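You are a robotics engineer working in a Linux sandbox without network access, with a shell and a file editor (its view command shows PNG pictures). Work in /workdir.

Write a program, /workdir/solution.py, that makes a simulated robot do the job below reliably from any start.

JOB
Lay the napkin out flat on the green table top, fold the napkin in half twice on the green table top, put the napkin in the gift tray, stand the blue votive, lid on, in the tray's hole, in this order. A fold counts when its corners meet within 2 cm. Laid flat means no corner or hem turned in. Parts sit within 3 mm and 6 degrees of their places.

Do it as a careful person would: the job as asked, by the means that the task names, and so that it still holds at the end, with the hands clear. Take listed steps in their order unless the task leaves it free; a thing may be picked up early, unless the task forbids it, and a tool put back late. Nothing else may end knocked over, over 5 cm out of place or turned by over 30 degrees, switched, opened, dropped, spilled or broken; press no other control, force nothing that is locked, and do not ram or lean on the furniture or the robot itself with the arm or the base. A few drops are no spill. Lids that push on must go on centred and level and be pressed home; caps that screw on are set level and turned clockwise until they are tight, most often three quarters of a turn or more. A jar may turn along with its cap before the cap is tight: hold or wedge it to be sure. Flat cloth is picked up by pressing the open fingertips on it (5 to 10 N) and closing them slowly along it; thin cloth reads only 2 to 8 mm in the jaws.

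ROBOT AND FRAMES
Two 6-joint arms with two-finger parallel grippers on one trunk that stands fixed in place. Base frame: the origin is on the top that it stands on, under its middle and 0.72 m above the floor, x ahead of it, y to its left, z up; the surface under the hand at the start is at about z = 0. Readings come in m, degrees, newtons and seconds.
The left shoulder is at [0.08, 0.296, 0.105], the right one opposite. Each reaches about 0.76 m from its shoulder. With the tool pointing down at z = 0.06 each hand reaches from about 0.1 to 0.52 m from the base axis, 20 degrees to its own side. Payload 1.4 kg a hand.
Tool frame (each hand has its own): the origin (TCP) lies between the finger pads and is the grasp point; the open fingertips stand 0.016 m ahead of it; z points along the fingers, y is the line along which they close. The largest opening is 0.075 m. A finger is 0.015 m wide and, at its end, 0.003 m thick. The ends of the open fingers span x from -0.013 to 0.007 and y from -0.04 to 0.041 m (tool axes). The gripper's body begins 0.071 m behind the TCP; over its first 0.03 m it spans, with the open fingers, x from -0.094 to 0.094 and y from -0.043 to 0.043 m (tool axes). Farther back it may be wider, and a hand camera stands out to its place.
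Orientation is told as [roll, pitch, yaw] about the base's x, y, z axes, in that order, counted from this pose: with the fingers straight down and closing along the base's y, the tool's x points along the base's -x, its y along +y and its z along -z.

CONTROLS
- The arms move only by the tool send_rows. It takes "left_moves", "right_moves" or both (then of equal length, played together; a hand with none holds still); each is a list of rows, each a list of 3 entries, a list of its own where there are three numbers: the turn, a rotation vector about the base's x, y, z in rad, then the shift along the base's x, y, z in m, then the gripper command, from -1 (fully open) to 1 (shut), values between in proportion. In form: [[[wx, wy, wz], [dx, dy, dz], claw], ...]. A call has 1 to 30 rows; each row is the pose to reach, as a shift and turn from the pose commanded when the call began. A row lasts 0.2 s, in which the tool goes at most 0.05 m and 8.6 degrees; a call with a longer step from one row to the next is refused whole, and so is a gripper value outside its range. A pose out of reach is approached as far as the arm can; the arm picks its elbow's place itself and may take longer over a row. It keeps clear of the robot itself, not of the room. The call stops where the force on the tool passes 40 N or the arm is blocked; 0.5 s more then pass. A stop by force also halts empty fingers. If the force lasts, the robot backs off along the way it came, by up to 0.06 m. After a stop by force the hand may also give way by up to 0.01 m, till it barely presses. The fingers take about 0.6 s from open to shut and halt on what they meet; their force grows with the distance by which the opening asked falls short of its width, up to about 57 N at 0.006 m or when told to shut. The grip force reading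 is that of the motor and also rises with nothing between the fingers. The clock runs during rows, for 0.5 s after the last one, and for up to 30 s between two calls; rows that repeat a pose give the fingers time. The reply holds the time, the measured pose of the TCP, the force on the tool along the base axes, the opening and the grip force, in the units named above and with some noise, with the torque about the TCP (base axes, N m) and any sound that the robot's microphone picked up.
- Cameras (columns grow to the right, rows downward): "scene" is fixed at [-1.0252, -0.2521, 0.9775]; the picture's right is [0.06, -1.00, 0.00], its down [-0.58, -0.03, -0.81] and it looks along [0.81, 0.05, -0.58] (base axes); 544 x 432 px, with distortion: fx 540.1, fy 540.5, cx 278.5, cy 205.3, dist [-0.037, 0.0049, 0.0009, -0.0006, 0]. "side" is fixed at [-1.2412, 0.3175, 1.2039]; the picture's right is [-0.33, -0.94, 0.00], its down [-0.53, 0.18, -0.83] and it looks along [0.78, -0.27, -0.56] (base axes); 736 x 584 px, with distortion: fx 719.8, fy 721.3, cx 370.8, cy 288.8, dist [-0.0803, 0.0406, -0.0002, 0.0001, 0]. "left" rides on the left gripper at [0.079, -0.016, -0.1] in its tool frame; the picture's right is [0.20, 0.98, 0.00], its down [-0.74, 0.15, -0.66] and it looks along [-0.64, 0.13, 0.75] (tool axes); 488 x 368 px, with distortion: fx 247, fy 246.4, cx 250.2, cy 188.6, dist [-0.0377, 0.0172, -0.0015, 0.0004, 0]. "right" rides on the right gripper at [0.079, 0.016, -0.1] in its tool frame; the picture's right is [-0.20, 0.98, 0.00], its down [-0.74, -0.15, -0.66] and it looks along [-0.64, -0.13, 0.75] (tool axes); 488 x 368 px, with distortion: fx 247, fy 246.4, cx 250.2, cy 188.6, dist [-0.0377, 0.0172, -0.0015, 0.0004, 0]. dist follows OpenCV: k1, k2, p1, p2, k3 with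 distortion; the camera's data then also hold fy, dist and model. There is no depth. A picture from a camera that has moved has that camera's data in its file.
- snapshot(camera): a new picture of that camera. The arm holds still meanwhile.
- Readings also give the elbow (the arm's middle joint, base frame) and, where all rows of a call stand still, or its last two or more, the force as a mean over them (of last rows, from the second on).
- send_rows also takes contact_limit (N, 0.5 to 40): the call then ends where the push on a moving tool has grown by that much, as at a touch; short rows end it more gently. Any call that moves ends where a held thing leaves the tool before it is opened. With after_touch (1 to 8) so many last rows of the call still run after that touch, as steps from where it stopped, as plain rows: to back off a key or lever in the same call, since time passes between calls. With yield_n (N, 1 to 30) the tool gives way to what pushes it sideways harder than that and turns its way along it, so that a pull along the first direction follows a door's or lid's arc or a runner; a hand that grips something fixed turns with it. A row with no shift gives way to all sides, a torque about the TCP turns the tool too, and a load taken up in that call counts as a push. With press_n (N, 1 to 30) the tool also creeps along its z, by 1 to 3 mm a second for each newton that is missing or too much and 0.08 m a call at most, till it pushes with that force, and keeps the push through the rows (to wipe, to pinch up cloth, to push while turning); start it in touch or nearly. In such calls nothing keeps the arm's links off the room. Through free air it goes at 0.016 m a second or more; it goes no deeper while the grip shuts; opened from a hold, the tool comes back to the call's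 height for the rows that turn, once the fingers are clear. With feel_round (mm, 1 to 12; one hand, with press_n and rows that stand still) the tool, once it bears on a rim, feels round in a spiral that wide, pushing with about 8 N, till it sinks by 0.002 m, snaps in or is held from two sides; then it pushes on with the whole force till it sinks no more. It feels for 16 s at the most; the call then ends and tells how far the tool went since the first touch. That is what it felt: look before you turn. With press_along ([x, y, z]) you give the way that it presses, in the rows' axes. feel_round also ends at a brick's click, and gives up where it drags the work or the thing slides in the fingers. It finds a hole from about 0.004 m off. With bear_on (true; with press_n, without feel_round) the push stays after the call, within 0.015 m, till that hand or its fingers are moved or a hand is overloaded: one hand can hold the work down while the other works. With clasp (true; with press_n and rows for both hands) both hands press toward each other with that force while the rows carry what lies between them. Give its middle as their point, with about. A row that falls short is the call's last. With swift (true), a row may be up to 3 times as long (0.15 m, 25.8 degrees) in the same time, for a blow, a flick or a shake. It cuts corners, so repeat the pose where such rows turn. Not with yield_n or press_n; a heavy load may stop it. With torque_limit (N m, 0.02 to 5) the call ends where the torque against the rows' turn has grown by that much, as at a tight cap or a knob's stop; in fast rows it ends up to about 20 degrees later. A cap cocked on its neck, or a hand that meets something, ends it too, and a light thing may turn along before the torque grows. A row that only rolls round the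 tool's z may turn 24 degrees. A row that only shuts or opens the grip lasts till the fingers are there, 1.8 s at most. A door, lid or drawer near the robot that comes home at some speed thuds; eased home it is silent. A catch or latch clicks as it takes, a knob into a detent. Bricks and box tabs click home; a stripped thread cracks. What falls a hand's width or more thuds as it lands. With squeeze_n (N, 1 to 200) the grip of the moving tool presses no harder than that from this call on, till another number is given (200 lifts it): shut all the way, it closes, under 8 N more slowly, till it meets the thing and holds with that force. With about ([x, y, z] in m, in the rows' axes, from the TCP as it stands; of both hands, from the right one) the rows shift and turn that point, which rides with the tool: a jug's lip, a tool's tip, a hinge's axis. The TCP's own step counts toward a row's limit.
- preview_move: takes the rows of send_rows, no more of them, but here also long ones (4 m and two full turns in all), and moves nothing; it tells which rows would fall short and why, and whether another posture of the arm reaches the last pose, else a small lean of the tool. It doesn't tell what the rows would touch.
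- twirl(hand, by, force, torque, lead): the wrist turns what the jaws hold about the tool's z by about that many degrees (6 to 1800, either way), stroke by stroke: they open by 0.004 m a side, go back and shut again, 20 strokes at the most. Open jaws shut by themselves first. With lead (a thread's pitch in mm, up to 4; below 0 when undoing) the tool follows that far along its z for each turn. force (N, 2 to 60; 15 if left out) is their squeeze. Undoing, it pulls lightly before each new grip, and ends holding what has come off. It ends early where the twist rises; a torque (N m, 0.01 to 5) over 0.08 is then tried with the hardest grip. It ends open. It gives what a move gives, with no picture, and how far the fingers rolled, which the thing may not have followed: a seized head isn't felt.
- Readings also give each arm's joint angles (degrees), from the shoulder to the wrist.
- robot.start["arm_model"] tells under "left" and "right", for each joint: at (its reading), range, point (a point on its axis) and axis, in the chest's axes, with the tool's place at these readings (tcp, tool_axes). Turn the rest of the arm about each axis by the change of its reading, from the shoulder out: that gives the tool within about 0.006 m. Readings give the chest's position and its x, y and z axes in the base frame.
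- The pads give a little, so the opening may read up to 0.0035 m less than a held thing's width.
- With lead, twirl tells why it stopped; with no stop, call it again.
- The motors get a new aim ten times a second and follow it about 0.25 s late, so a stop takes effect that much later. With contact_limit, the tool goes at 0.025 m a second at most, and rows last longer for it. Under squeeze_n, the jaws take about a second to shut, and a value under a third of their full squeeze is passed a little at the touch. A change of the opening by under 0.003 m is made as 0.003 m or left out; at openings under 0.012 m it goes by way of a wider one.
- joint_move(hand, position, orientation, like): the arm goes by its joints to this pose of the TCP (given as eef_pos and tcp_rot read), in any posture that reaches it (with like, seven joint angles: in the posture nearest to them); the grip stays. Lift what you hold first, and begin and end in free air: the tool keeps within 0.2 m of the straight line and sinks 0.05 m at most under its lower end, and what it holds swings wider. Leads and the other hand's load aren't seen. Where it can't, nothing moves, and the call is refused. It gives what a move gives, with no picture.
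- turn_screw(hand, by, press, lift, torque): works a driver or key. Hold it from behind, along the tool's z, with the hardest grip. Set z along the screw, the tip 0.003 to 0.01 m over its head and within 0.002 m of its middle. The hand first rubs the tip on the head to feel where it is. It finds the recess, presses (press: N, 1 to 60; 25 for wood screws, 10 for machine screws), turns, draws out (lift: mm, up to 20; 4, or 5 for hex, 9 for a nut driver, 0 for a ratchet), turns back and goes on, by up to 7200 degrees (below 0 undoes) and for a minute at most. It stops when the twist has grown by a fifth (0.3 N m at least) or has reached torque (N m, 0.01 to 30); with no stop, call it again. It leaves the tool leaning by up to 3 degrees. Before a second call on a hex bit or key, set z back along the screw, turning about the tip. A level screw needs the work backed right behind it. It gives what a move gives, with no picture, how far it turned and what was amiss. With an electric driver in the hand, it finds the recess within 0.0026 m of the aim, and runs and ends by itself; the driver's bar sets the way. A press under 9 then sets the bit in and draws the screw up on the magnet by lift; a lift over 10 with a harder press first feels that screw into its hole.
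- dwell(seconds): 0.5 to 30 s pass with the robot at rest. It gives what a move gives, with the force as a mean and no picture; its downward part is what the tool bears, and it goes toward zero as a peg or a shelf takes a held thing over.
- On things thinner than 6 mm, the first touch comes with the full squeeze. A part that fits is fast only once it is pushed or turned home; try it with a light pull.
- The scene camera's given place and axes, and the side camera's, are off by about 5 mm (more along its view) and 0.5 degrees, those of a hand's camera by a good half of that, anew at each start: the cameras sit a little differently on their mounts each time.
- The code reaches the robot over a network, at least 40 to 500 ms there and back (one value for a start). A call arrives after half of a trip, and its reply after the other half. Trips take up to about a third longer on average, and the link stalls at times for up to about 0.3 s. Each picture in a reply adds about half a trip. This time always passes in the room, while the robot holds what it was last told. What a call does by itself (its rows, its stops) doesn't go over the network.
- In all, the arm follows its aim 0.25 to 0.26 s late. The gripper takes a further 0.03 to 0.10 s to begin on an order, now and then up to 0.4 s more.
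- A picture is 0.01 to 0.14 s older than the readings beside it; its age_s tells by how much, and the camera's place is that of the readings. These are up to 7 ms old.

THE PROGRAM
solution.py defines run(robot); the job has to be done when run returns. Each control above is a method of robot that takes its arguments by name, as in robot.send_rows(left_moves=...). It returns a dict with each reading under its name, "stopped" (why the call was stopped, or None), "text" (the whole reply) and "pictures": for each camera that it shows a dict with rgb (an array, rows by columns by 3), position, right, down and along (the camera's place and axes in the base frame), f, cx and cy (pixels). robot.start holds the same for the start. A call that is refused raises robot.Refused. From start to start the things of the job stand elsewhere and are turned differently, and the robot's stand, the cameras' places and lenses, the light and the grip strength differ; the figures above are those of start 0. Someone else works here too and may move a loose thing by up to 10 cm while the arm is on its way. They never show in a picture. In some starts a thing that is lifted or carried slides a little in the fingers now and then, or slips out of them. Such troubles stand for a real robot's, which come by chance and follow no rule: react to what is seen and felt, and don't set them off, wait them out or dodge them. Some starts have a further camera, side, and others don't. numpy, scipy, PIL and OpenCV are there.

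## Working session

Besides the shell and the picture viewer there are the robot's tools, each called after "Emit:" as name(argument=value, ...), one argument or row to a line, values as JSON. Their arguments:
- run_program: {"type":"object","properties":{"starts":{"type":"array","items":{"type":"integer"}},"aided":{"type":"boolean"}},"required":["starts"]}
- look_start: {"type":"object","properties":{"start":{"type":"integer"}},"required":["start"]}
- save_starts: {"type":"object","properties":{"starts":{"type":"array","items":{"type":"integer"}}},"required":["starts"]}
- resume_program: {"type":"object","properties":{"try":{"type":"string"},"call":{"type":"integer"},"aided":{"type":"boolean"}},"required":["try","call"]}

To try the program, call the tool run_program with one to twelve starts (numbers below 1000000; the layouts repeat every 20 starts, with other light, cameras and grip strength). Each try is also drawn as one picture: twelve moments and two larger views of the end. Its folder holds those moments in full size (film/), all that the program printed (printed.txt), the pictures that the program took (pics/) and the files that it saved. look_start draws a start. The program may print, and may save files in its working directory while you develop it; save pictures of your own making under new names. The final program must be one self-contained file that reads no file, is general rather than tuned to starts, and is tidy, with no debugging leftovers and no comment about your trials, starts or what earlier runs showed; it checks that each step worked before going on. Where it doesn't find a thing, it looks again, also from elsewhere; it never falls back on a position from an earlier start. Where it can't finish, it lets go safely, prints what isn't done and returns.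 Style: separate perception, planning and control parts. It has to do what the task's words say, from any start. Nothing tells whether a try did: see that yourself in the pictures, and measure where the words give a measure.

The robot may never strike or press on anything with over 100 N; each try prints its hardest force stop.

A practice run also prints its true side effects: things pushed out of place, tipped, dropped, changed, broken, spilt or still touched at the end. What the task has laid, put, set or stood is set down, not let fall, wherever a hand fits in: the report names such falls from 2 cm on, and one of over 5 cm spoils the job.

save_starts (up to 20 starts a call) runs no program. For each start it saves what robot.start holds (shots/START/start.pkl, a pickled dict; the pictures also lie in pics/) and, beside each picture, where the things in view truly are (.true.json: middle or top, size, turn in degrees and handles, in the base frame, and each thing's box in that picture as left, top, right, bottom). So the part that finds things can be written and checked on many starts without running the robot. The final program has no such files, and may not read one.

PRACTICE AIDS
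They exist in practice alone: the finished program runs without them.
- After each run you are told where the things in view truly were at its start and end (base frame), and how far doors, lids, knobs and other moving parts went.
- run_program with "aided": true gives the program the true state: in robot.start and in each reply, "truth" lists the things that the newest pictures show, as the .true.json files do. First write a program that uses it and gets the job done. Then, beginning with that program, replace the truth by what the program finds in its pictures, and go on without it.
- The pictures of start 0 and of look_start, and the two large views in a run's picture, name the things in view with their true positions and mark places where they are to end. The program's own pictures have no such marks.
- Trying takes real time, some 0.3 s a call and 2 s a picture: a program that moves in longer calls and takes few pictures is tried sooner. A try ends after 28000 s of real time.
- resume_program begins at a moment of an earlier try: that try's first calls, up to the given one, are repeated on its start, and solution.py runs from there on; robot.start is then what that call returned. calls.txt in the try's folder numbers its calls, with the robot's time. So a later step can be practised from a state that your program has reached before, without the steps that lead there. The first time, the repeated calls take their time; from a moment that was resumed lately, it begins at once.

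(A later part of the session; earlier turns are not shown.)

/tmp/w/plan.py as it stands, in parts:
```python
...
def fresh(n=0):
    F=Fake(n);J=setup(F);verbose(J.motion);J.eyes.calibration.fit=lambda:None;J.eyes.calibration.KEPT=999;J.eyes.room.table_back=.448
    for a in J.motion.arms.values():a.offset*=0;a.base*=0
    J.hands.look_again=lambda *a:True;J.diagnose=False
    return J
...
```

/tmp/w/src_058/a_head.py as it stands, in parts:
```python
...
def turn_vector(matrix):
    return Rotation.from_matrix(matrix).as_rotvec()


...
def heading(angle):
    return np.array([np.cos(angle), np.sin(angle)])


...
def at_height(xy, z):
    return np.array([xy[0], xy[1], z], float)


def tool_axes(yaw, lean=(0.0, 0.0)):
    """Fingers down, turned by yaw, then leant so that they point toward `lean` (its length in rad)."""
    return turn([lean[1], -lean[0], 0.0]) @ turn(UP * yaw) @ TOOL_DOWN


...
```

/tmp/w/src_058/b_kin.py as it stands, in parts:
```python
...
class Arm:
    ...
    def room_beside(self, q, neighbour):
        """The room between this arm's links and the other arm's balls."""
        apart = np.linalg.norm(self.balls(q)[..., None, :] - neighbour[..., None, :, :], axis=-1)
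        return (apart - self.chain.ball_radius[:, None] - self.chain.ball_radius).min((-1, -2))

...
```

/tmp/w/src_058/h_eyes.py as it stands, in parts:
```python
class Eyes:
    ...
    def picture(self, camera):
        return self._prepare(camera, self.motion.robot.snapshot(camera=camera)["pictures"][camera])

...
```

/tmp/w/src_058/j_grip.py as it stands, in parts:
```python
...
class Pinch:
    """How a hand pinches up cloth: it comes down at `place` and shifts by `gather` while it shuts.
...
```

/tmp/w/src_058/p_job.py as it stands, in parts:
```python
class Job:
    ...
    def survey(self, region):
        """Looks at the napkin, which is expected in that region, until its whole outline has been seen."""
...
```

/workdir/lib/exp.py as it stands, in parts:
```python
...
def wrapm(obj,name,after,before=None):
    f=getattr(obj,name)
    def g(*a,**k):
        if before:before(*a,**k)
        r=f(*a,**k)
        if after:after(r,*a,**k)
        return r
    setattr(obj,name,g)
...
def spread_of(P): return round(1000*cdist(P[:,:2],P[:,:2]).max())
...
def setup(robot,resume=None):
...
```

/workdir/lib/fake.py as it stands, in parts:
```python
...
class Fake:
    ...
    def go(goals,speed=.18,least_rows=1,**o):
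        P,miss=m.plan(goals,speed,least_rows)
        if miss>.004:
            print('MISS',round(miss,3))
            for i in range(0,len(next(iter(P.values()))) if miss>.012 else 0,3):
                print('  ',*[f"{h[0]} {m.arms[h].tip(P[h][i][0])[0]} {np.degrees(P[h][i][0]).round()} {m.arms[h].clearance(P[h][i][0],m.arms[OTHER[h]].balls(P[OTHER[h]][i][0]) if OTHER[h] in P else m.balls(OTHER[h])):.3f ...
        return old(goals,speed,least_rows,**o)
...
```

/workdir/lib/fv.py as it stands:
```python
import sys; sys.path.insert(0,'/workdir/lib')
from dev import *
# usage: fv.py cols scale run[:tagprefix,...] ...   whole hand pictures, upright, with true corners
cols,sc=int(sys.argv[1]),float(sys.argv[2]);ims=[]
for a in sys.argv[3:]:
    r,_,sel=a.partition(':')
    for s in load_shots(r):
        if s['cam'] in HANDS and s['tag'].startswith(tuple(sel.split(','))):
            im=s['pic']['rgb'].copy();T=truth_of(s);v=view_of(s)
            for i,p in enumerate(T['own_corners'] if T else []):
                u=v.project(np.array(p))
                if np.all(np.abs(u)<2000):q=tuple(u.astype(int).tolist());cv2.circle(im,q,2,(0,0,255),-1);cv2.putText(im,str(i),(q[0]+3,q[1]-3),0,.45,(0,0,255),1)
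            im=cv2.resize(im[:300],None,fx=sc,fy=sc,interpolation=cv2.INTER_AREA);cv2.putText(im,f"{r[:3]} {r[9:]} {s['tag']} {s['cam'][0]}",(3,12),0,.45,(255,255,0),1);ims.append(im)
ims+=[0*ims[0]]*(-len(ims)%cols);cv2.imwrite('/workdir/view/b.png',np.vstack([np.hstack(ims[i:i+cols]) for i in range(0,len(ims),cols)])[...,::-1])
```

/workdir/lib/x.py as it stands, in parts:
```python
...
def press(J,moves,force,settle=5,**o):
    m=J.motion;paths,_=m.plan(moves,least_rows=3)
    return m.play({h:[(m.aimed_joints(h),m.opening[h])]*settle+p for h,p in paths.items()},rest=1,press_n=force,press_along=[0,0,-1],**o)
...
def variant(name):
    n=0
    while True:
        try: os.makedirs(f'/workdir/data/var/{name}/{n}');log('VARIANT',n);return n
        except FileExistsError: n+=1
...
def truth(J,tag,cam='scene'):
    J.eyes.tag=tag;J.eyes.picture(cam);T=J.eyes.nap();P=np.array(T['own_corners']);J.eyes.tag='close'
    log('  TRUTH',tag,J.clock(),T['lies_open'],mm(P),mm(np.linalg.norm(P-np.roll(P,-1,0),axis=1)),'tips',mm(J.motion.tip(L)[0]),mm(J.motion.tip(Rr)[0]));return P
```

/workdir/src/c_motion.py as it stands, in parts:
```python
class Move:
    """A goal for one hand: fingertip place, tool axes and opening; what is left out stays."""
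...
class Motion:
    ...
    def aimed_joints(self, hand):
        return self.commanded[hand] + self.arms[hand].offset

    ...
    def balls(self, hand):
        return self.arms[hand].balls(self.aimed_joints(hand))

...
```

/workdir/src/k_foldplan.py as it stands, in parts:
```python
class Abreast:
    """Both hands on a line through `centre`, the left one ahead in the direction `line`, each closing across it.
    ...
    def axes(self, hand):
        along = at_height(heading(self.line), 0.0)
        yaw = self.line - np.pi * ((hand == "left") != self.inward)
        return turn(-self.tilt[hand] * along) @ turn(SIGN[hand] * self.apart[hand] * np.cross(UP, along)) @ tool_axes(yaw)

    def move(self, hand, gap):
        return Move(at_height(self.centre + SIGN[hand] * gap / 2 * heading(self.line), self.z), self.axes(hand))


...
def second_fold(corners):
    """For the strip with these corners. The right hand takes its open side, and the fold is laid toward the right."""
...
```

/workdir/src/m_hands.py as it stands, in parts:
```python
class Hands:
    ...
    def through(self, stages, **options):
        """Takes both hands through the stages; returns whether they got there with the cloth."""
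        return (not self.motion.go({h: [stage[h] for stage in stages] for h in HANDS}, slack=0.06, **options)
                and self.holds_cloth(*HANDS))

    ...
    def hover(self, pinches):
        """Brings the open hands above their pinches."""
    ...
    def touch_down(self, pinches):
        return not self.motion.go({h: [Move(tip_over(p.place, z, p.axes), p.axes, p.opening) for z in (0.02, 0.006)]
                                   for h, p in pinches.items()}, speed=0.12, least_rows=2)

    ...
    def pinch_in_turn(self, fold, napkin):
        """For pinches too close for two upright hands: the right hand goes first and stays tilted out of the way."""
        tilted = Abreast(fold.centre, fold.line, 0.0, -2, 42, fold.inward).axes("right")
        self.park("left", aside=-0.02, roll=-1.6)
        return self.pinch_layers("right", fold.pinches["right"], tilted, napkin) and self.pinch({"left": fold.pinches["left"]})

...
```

View /workdir/view/b.png

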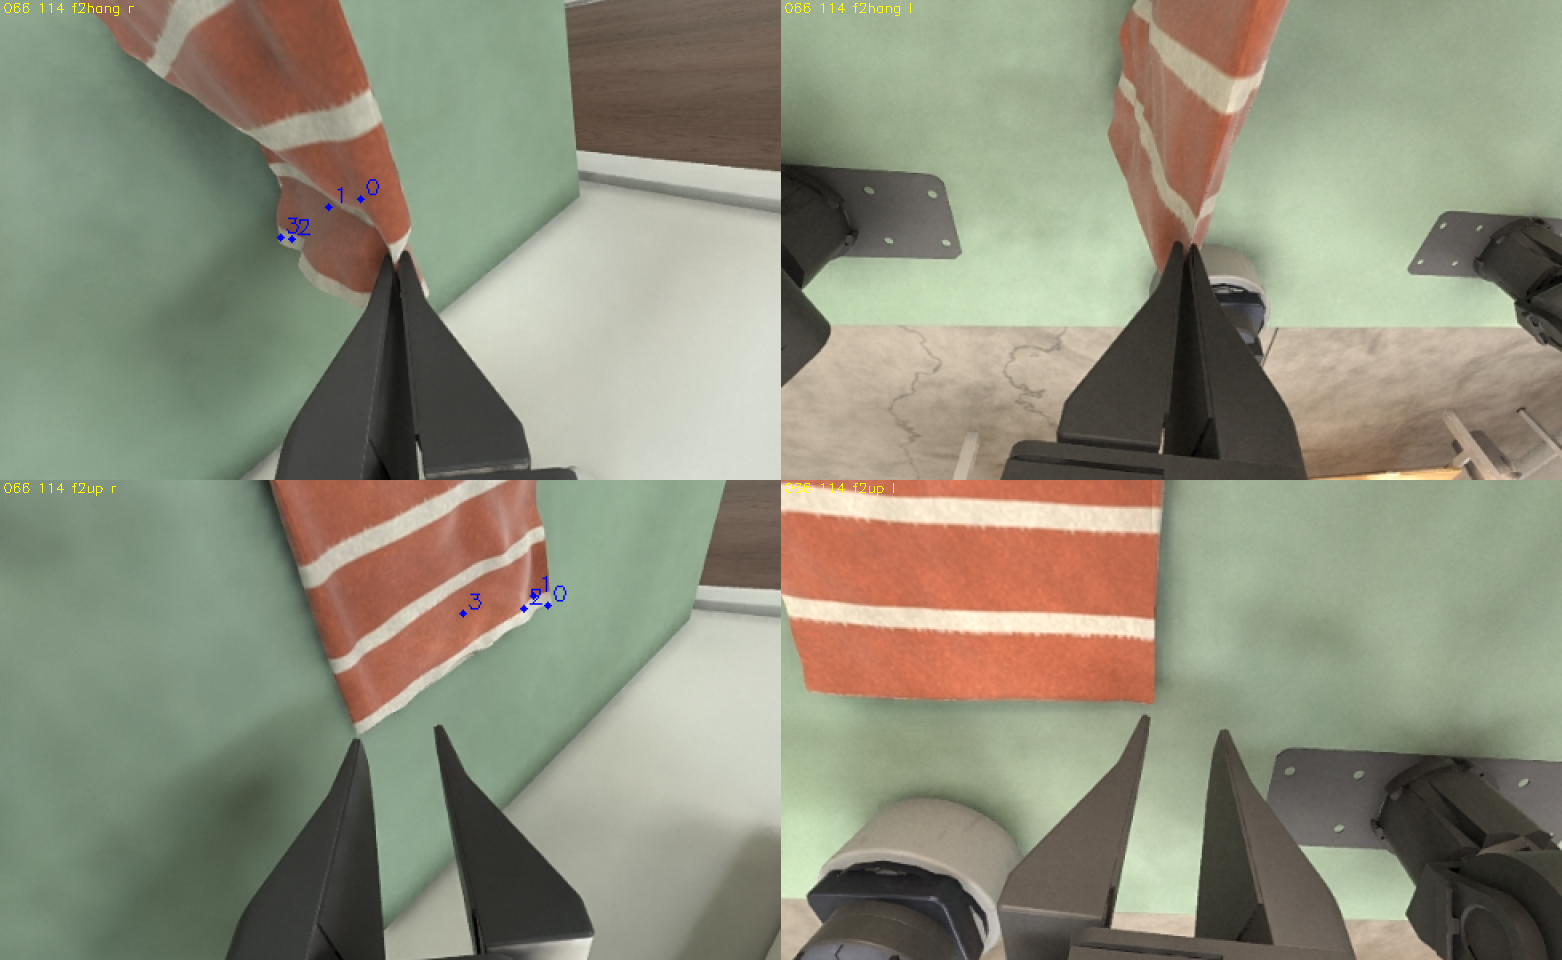

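```bash
cd /workdir; cat /tmp/w/plan.py | head -20; cat > lib/f2c.py <<'E'
def land(J,way,gap=.114,truthful=True,trail=R(86),end=(.187,-.11)):
    """way: list of calls, each (list of (run,z,tiltL,tiltR,speed), rest)"""
    m,H,e=J.motion,J.hands,J.eyes
    for stages,rest in way:
        st=[{h:Abreast(np.array(end)+run*heading(trail),trail+np.pi/2,z,0,(a,b),True).move(h,gap) for h in HANDS} for run,z,a,b,v in stages]
        r=H.through(st,speed=[s[4] for s in stages],rest=rest)
        if truthful:truth(J,'land',Rr)
    back=at_height(-heading(trail),0)
    m.go({h:Move(m.aim(h)[0]+.012*back,opening=.025) for h in HANDS},least_rows=4)
    m.go({h:[Move(m.aim(h)[0]+.025*back+UP*z) for z in (.003,.06)] for h in HANDS},speed=.1)
    if truthful:
        C=truth(J,'up',Rr);e.tag='up';e.picture(L);log('SPREAD',spread_of(C),mm(C-C.mean(0)))
WAYS=[
 [([(.27,.17,-8,32,.15),(.27,.158,-8,32,.1)],2),([(.13,.122,-5,35,.15)],0),([(.022,.027,0,40,.15),(0,.014,0,42,.15)],0)],
 [([(.06,.17,-8,32,.15)],4),([(.19,.17,-8,32,.34),(.19,.165,-8,32,.17),(.185,.105,-8,32,.4)],0),([(.022,.027,0,40,.15),(0,.014,0,42,.15)],0)],
]
E
cat > /tmp/w/plan4.py <<'E'
import sys;sys.path.insert(0,'/tmp/w')
from plan import *
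open('log.txt','w')
exec(open('/workdir/lib/f2c.py').read())
for way in WAYS:
    J=fresh();m,H=J.motion,J.hands
    def rect(c,a,l,w):return np.array([np.array(c)+sx*w/2*heading(a)+sy*l/2*heading(a+np.pi/2) for sx,sy in((-1,-1),(1,-1),(1,1),(-1,1))])
    def room():return m.arms[L].room_beside(m.aimed_joints(L),m.balls(Rr))
    def th(r,st,**k):
        log('   at',m.reply['clock'],*[f"{h[0]} {mm(m.aim(h)[0])} dev {np.degrees(np.linalg.norm(turn_vector(st[-1][h].axes@m.aim(h)[1].T))):.0f}" for h in HANDS],'room %.3f'%room())
    wrapm(H,'through',th)
    fold=second_fold(rect([.21,0],R(-3),.322,.16));H.pinch_in_turn(fold,True)
    H.through([{h:s.move(h,fold.gap) for h in HANDS} for s in fold.lift])
    land(J,way,truthful=False)
print(open('log.txt').read())
E
cd /tmp/w; python3 plan4.py
```

```text
"""plans on saved surveys, played on the kinematic fake"""
import sys;sys.path.insert(0,'/workdir/lib')
import os;os.chdir('/tmp/w')
from x import *
from fake import *
from cview import FE
def fresh(n=0):
    F=Fake(n);J=setup(F);verbose(J.motion);J.eyes.calibration.fit=lambda:None;J.eyes.calibration.KEPT=999;J.eyes.room.table_back=.448
    for a in J.motion.arms.values():a.offset*=0;a.base*=0
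    J.hands.look_again=lambda *a:True;J.diagnose=False
    return J
def maps(run):
    S=load_shots(run);tags=[]
    for s in S:
        if s['tag'] not in tags and s['tag'][:1]=='s' and s['tag'][1:].isdigit():tags.append(s['tag'])
    for t in tags:
        M=ClothMap([.2,0],.4,FE.open_table)
        for s in S:
            if s['tag']==t and s['cam']!='scene':M.add(view_of(s))
        yield t,M
   layers t16 #6 [265, -3] tip [268, -3, 14] 0.0015 0.1 True
   pinch l t24 #9 [146, 3] lean 0 yaw 177 tip [146, 3, 6] 0.0015 OK
   at 26.4 l [139, 64, 170] dev 0 r [259, 55, 170] dev 0 room 0.018
   at 28.7 l [149, 163, 158] dev 10 r [263, 155, 158] dev 0 room 0.021
   at 30.4 l [139, 24, 122] dev 3 r [253, 16, 122] dev 0 room 0.017
   at 32.3 l [130, -106, 14] dev 3 r [244, -114, 14] dev 0 room 0.017
   layers t16 #6 [265, -3] tip [268, -3, 14] 0.0015 0.1 True
   pinch l t24 #9 [146, 3] lean 0 yaw 177 tip [146, 3, 6] 0.0015 OK
   at 26.4 l [139, 64, 170] dev 0 r [259, 55, 170] dev 0 room 0.018
   at 28.7 l [134, -46, 170] dev 4 r [248, -54, 170] dev 0 room 0.019
   at 30.2 l [143, 79, 105] dev 10 r [257, 71, 105] dev 0 room 0.024
   at 32.5 l [130, -106, 14] dev 3 r [244, -114, 14] dev 0 room 0.017
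```

```bash
cd /workdir; cat > solution.py <<'E'
import sys; sys.path.insert(0,'/workdir/lib')
from x import *
def run(robot):
    J=setup(robot,'058_start114');m,H,e=J.motion,J.hands,J.eyes;J.diagnose=False
    exec(open('/workdir/lib/f2c.py').read(),globals())
    land(J,WAYS[variant('f2d')])
E
```

```text
(no output)
```

Emit:
resume_program(
  try="066_start114",
  call=90,
  aided=true,
)

```text
start 114: the program ran to its end; ended at 202 s after 10 calls; force stops 0; side effects: none; picture: runs/069_start114/film.png
truly, at the start (base frame, m): napkin middle [0.154, -0.04, 0.018], its own corners [[0.105, 0.036, 0.001], [0.201, 0.016, 0.006], [0.183, -0.106, 0.037], [0.167, 0.019, 0.046]], 22% lying open; green table top top [0.198, -0.32, 0.0], turned 90.0 degrees; gift tray top [0.21, -0.707, 0.005], turned 90.0 degrees; votive candle middle [0.025, -0.567, 0.027], turned -104.0 degrees; votive lid middle [0.026, -0.754, 0.015], turned -2.0 degrees; gift tray middle [0.21, -0.67, 0.014], turned -90.0 degrees; door lever middle [0.472, 0.561, 0.301], turned to -0.0 degrees (shut 0.0, open 40.0)
truly, at the end (base frame, m): napkin middle [0.202, -0.048, 0.005], its own corners [[0.285, 0.019, 0.021], [0.279, 0.024, 0.009], [0.28, 0.021, 0.002], [0.259, -0.024, 0.001]], 26% lying open; green table top top [0.198, -0.32, 0.0], turned 90.0 degrees; gift tray top [0.21, -0.707, 0.005], turned 90.0 degrees; votive candle middle [0.025, -0.567, 0.027], turned -104.0 degrees; votive lid middle [0.026, -0.754, 0.015], turned -2.0 degrees
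truly, parts that move: door lever turns from 0 (shut) to 40 (open) degrees: -0 at the start, -0 to -0 on the way, -0 at the end
```

Emit:
resume_program(
  try="066_start114",
  call=90,
  aided=true,
)

```text
start 114: the program ran to its end; ended at 202 s after 10 calls; force stops 0; side effects: none; picture: runs/070_start114/film.png
truly, at the start (base frame, m): napkin middle [0.154, -0.04, 0.018], its own corners [[0.105, 0.036, 0.001], [0.201, 0.016, 0.006], [0.183, -0.106, 0.037], [0.167, 0.019, 0.046]], 22% lying open; green table top top [0.198, -0.32, 0.0], turned 90.0 degrees; gift tray top [0.21, -0.707, 0.005], turned 90.0 degrees; votive candle middle [0.025, -0.567, 0.027], turned -104.0 degrees; votive lid middle [0.026, -0.754, 0.015], turned -2.0 degrees; gift tray middle [0.21, -0.67, 0.014], turned -90.0 degrees; door lever middle [0.472, 0.561, 0.301], turned to -0.0 degrees (shut 0.0, open 40.0)
truly, at the end (base frame, m): napkin middle [0.201, -0.047, 0.005], its own corners [[0.283, 0.023, 0.019], [0.278, 0.025, 0.007], [0.282, 0.016, 0.001], [0.268, -0.028, 0.001]], 26% lying open; green table top top [0.198, -0.32, 0.0], turned 90.0 degrees; gift tray top [0.21, -0.707, 0.005], turned 90.0 degrees; votive candle middle [0.025, -0.567, 0.027], turned -104.0 degrees; votive lid middle [0.026, -0.754, 0.015], turned -2.0 degrees
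truly, parts that move: door lever turns from 0 (shut) to 40 (open) degrees: -0 at the start, -0 to -0 on the way, -0 at the end
```

```bash
cd /workdir; cat runs/069_start114/log.txt runs/070_start114/log.txt; python3 lib/fv.py 4 1 069_start114:land 069_start114:up 070_start114:land 070_start114:up
```

```text
VARIANT 0
  TRUTH land t193 #2 0.08 [[281, 186, 18], [275, 168, 10], [279, 141, 14], [279, 131, 26]] [21, 28, 16, 56] tips [149, 166, 158] [261, 154, 157]
  TRUTH land t195 #4 0.13 [[285, 86, 13], [278, 82, 5], [278, 77, 1], [268, 31, 1]] [11, 6, 47, 59] tips [139, 26, 122] [253, 15, 121]
  TRUTH land t198 #6 0.24 [[285, 19, 21], [279, 24, 8], [280, 20, 2], [259, -24, 1]] [15, 7, 49, 54] tips [130, -104, 16] [245, -114, 14]
  TRUTH up t201 #9 0.26 [[285, 19, 21], [279, 24, 9], [280, 21, 2], [259, -24, 1]] [14, 8, 50, 54] tips [126, -142, 74] [242, -151, 72]
SPREAD 52 [[9, 9, 13], [3, 14, 1], [4, 11, -6], [-17, -34, -7]]
VARIANT 1
  TRUTH land t193 #2 0.08 [[271, -9, 37], [267, -25, 28], [274, -53, 30], [270, -66, 40]] [19, 29, 17, 57] tips [134, -44, 170] [248, -54, 170]
  TRUTH land t195 #4 0.12 [[285, 118, 10], [279, 113, 1], [282, 97, 1], [265, 56, 1]] [12, 16, 44, 66] tips [143, 79, 107] [255, 69, 105]
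  TRUTH land t198 #6 0.24 [[283, 23, 18], [278, 24, 7], [282, 16, 1], [268, -29, 1]] [12, 11, 47, 57] tips [130, -104, 16] [245, -114, 13]
  TRUTH up t201 #9 0.26 [[283, 23, 19], [278, 25, 7], [282, 16, 1], [268, -28, 1]] [13, 12, 46, 56] tips [126, -143, 75] [242, -151, 72]
SPREAD 54 [[5, 14, 12], [0, 16, 0], [4, 7, -6], [-10, -37, -6]]
```

```bash
cd /workdir; grep -h "true\|FOLD1\|FLAT" runs/058_start114/log.txt | cut -c1-150; for r in 059 060 061 062 063; do echo $r; cut -c1-150 runs/${r}_start114/log.txt | grep -v "aim"; done; grep -h -B1 "FOLD1" runs/05[4-8]*/log.txt runs/04[2-4]*/log.txt| cut -c1-150; grep -n "def first_fold" -A16 /tmp/w/src_054/k_foldplan.py
```

```text
    true [[105, 36, 1], [201, 16, 6], [183, -106, 37], [167, 19, 46]] [98, 127, 126, 78] 162
    true [[282, 179, 1], [285, 120, 1], [261, -167, 1], [292, 10, 1]] [59, 288, 180, 169] 347
    true [[283, 173, 1], [140, 14, 1], [307, -182, 1], [221, 35, 1]] [214, 257, 233, 151] 356
    true [[380, 148, 15], [72, 155, 1], [60, -143, 2], [367, -150, 3]] [308, 298, 307, 299] 433
FLAT True 0.93 t129 #59
    true [[301, 147, 18], [278, 155, 3], [289, -148, 5], [287, -157, 1]] [29, 303, 10, 305] 312
FOLD1 True [24, 9] [[141, -157], [287, -158], [304, 153], [135, 154]] t160 #73
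    true [[264, 19, 13], [219, 36, 2], [267, 9, 5], [266, -7, 1]] [49, 55, 17, 29] 64
    true [[320, -132, 24], [277, -110, 12], [324, -138, 14], [316, -149, 1]] [50, 55, 19, 29] 55
059
[[58, -155], [366, -146], [379, 153], [69, 156]]
   pinch l t142 #3 [226, 136] lean -14 yaw -92 tip [227, 129, 4] 0.0015 OK
   pinch r t142 #3 [215, -132] lean -14 yaw 88 tip [215, -124, 5] 0.0018 OK
  TRUTH f1pinch t142 #5 0.88 [[373, 152, 11], [84, 154, 1], [82, -152, 4], [355, -156, 3]] [289, 306, 273, 309] tips [226, 129, 4] [215, -124, 5]
  TRUTH f1hang t146 #8 0.12 [[340, 148, 16], [309, 139, 6], [286, -160, 25], [334, -139, 18]] [34, 300, 53, 287] tips [312, 131, 157] [311, -130, 158]
  TRUTH f1laid t150 #11 0.49 [[290, 153, 11], [287, 139, 1], [268, -170, 6], [284, -154, 7]] [17, 310, 23, 307] tips [144, 130, 10] [144, -130, 11]
  TRUTH f1open t152 #14 0.5 [[289, 153, 11], [287, 139, 1], [269, -170, 6], [284, -154, 7]] [17, 310, 22, 307] tips [131, 131, 9] [132, -129, 10]
  TRUTH f1up t154 #17 0.5 [[289, 153, 11], [287, 139, 1], [269, -170, 6], [284, -154, 7]] [17, 310, 22, 307] tips [105, 130, 70] [106, -130, 70]
060
VARIANT 0
down [225, 132, 7] [215, -128, 8]
  TRUTH f1pinch t140 #5 0.9 [[371, 152, 10], [83, 158, 1], [70, -145, 4], [354, -156, 4]] [288, 303, 284, 309] tips [225, 136, 4] [214, -132, 4]
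  TRUTH f1hang t144 #8 0.08 [[339, 145, 16], [310, 144, 8], [311, -149, 7], [332, -141, 19]] [30, 293, 25, 286] tips [312, 138, 157] [312, -139, 158]
  TRUTH f1up t151 #13 0.49 [[290, 152, 16], [289, 149, 1], [289, -153, 6], [289, -151, 16]] [15, 302, 10, 303] tips [105, 139, 70] [106, -140, 69]
061
VARIANT 1
down [225, 132, 7] [215, -128, 8]
  TRUTH f1pinch t142 #5 0.86 [[369, 152, 10], [94, 157, 1], [82, -147, 4], [355, -155, 3]] [275, 304, 273, 307] tips [226, 139, 4] [215, -135, 4]
  TRUTH f1hang t146 #8 0.1 [[334, 154, 24], [314, 142, 20], [294, -155, 29], [329, -136, 17]] [24, 298, 42, 290] tips [313, 140, 158] [312, -139, 158]
  TRUTH f1up t153 #13 0.5 [[275, 152, 11], [265, 143, 1], [239, -167, 7], [266, -152, 15]] [17, 311, 32, 304] tips [105, 143, 71] [106, -143, 70]
062
VARIANT 0
down [229, 132, 7] [211, -128, 8]
  TRUTH f1pinch t142 #5 0.82 [[362, 151, 10], [97, 155, 1], [89, -150, 4], [343, -156, 3]] [265, 305, 254, 308] tips [228, 138, 3] [211, -132, 4]
  TRUTH f1hang t146 #8 0.07 [[341, 152, 30], [311, 142, 19], [305, -158, 29], [332, -134, 25]] [33, 300, 36, 286] tips [312, 137, 158] [312, -137, 158
  TRUTH f1up t152 #13 0.49 [[267, 158, 15], [272, 147, 1], [266, -162, 7], [274, -149, 10]] [18, 309, 16, 307] tips [105, 139, 70] [106, -140, 69]
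063
VARIANT 1
down [229, 132, 7] [211, -128, 8]
  TRUTH f1pinch t140 #5 0.9 [[373, 150, 10], [85, 159, 1], [67, -142, 3], [354, -157, 4]] [288, 302, 287, 308] tips [229, 136, 4] [211, -132, 4]
  TRUTH f1hang t144 #8 0.08 [[339, 148, 18], [314, 144, 9], [307, -149, 8], [330, -140, 18]] [27, 293, 27, 288] tips [312, 139, 157] [311, -139, 158]
  TRUTH f1up t151 #13 0.49 [[291, 152, 16], [289, 148, 1], [290, -144, 9], [290, -152, 9]] [16, 292, 8, 304] tips [105, 139, 70] [106, -140, 70]
    true [[281, 144, 3], [243, -161, 1], [260, -166, 9], [287, 140, 1]] [307, 19, 307, 7] 311
FOLD1 True [18, 7] [[102, -156], [264, -170], [291, 140], [133, 156]] t277 #117
--
    true [[264, 146, 4], [262, 142, 2], [247, -170, 4], [254, -159, 3]] [5, 312, 13, 305] 316
FOLD1 True [4, 13] [[101, -160], [258, -170], [266, 148], [115, 150]] t274 #115
--
    true [[265, 172, 1], [221, 171, 1], [233, -141, 1], [262, -133, 11]] [44, 312, 32, 305] 315
FOLD1 True [44, 30] [[121, -141], [268, -141], [263, 176], [127, 169]] t248 #116
--
    true [[301, 147, 18], [278, 155, 3], [289, -148, 5], [287, -157, 1]] [29, 303, 10, 305] 312
FOLD1 True [24, 9] [[141, -157], [287, -158], [304, 153], [135, 154]] t160 #73
--
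    true [[282, 106, 15], [272, 135, 5], [274, -156, 1], [226, -125, 1]] [32, 291, 57, 238] 291
FOLD1 True [31, 57] [[140, -163], [277, -153], [292, 147], [140, 166]] t334 #150
--
    true [[388, -146, 4], [87, -159, 1], [89, 110, 1], [326, 129, 1]] [301, 269, 238, 282] 394
FOLD1 False [301, 238] [[79, -158], [389, -144], [377, 156], [105, 146]] t337 #156
--
    true [[271, -163, 5], [264, 139, 6], [290, 125, 5], [284, -162, 1]] [302, 30, 287, 14] 302
FOLD1 True [30, 13] [[131, -155], [288, -163], [295, 154], [131, 156]] t419 #171
37:def first_fold(corners):
38-    """For the flat napkin with these corners. The strip is laid with its open side away from the robot."""
39-    places = {}
40-    for hand, near, far in (("right", *corners[:2]), ("left", *corners[:1:-1])):
41-        hidden = SIDE - np.linalg.norm(near - far)       # in ripples, most of them in the near half
42-        places[hand] = far + unit(near - far) * (SIDE / 2 - 0.003 - 0.25 * hidden)
43-    across = unit(places["left"] - places["right"])
44-    fold = Fold({h: places[h] - SIGN[h] * 0.018 * across for h in HANDS}, (0.036, 0.036), 14)
45-    top, *fold.lay = fold.landing(np.array([0.135, 0.0]), 0.0, (0.16, 0.125, 0.025, 0.012), (14, 14, 5, 0), (30, 26, 3, -2))
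46-    fold.lift = [Abreast(fold.centre, fold.line, 0.1, 14), Abreast([0.26, 0.0], (fold.line + top.line) / 2, 0.165, 14, 17), top]
47-    return fold
48-
49-
50-def second_fold(corners):
51-    """For the strip with these corners. The right hand takes its open side, and the fold is laid toward the right."""
52-    near, far = corners[::3].mean(0), corners[1:3].mean(0)
53-    across = unit(near - far)
```

```bash
cd /workdir
cat > solution.py <<'E'
import sys; sys.path.insert(0,'/workdir/lib')
from x import *
def run(robot):
    J=setup(robot,'068_start114');m,H,e=J.motion,J.hands,J.eyes;J.diagnose=False
    C={L:np.array([.291,.152]),Rr:np.array([.289,-.151])}
    yaw={L:-np.pi/2+np.pi/2,Rr:0.}
    # pat: both fingertips on the hem
    P={h:Pinch(C[h]+[-.006,-SIGN[h]*.021],tool_axes(0.),.03) for h in HANDS}
    H.hover(P);truth(J,'p0',L);e.tag='p0';e.picture(Rr)
    H.touch_down(P);H.press({h:Move() for h in HANDS},3);truth(J,'p1',L);e.tag='p1';e.picture(Rr)
    m.go({h:Move(m.aim(h)[0]+UP*.05) for h in HANDS});truth(J,'p2',L);e.tag='p2';e.picture(Rr)
    # wipe: closing along x, inner finger stays
    P={h:Pinch(C[h]+[-.034,-SIGN[h]*.008],tool_axes(-SIGN[h]*np.pi/2),.004) for h in HANDS}
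    H.hover(P);H.touch_down(P)
    H.press({h:[Move(m.aim(h)[0]+[.022*s,0,0],opening=.004+.044*s) for s in(.5,1)] for h in HANDS},3)
    truth(J,'p3',L);e.tag='p3';e.picture(Rr)
    m.go({h:Move(m.aim(h)[0]+UP*.05) for h in HANDS});truth(J,'p4',L);e.tag='p4';e.picture(Rr)
E
```

```text
(no output)
```

Emit:
resume_program(
  try="068_start114",
  call=73,
  aided=true,
)

```text
start 114: the program ran to its end; ended at 189 s after 19 calls; force stops 0; side effects: none; picture: runs/071_start114/film.png
truly, at the start (base frame, m): napkin middle [0.154, -0.04, 0.018], its own corners [[0.105, 0.036, 0.001], [0.201, 0.016, 0.006], [0.183, -0.106, 0.037], [0.167, 0.019, 0.046]], 22% lying open; green table top top [0.198, -0.32, 0.0], turned 90.0 degrees; gift tray top [0.21, -0.707, 0.005], turned 90.0 degrees; votive candle middle [0.025, -0.567, 0.027], turned -104.0 degrees; votive lid middle [0.026, -0.754, 0.015], turned -2.0 degrees; gift tray middle [0.21, -0.67, 0.014], turned -90.0 degrees; door lever middle [0.472, 0.561, 0.301], turned to -0.0 degrees (shut 0.0, open 40.0)
truly, at the end (base frame, m): napkin middle [0.211, -0.002, 0.003], its own corners [[0.29, 0.156, 0.006], [0.284, 0.149, 0.001], [0.283, -0.159, 0.004], [0.284, -0.153, 0.003]], 50% lying open; green table top top [0.198, -0.32, 0.0], turned 90.0 degrees; gift tray top [0.21, -0.707, 0.005], turned 90.0 degrees; votive candle middle [0.025, -0.567, 0.027], turned -104.0 degrees; votive lid middle [0.026, -0.754, 0.015], turned -2.0 degrees
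truly, parts that move: door lever turns from 0 (shut) to 40 (open) degrees: -0 at the start, -0 to -0 on the way, -0 at the end
```

```bash
cd /workdir; cat runs/071_start114/log.txt; python3 lib/fv.py 4 1 071_start114:p
```

```text
  TRUTH p0 t168 #3 0.49 [[291, 152, 16], [288, 149, 1], [289, -151, 7], [289, -151, 14]] [16, 300, 7, 303] tips [284, 130, 70] [282, -129, 69]
  TRUTH p1 t174 #7 0.49 [[292, 158, 3], [288, 149, 0], [289, -153, 1], [291, -150, 1]] [10, 302, 4, 308] tips [285, 131, 4] [281, -127, 4]
  TRUTH p2 t177 #10 0.49 [[292, 156, 11], [288, 149, 1], [289, -155, 3], [290, -152, 6]] [13, 304, 4, 308] tips [284, 130, 52] [282, -129, 53]
  TRUTH p3 t186 #15 0.5 [[291, 157, 2], [284, 149, 1], [282, -158, 4], [285, -154, 3]] [11, 307, 5, 311] tips [276, 146, 3] [271, -145, 2]
  TRUTH p4 t189 #18 0.5 [[290, 156, 6], [284, 149, 1], [283, -159, 4], [284, -153, 3]] [10, 308, 6, 309] tips [279, 144, 50] [275, -141, 50]
```

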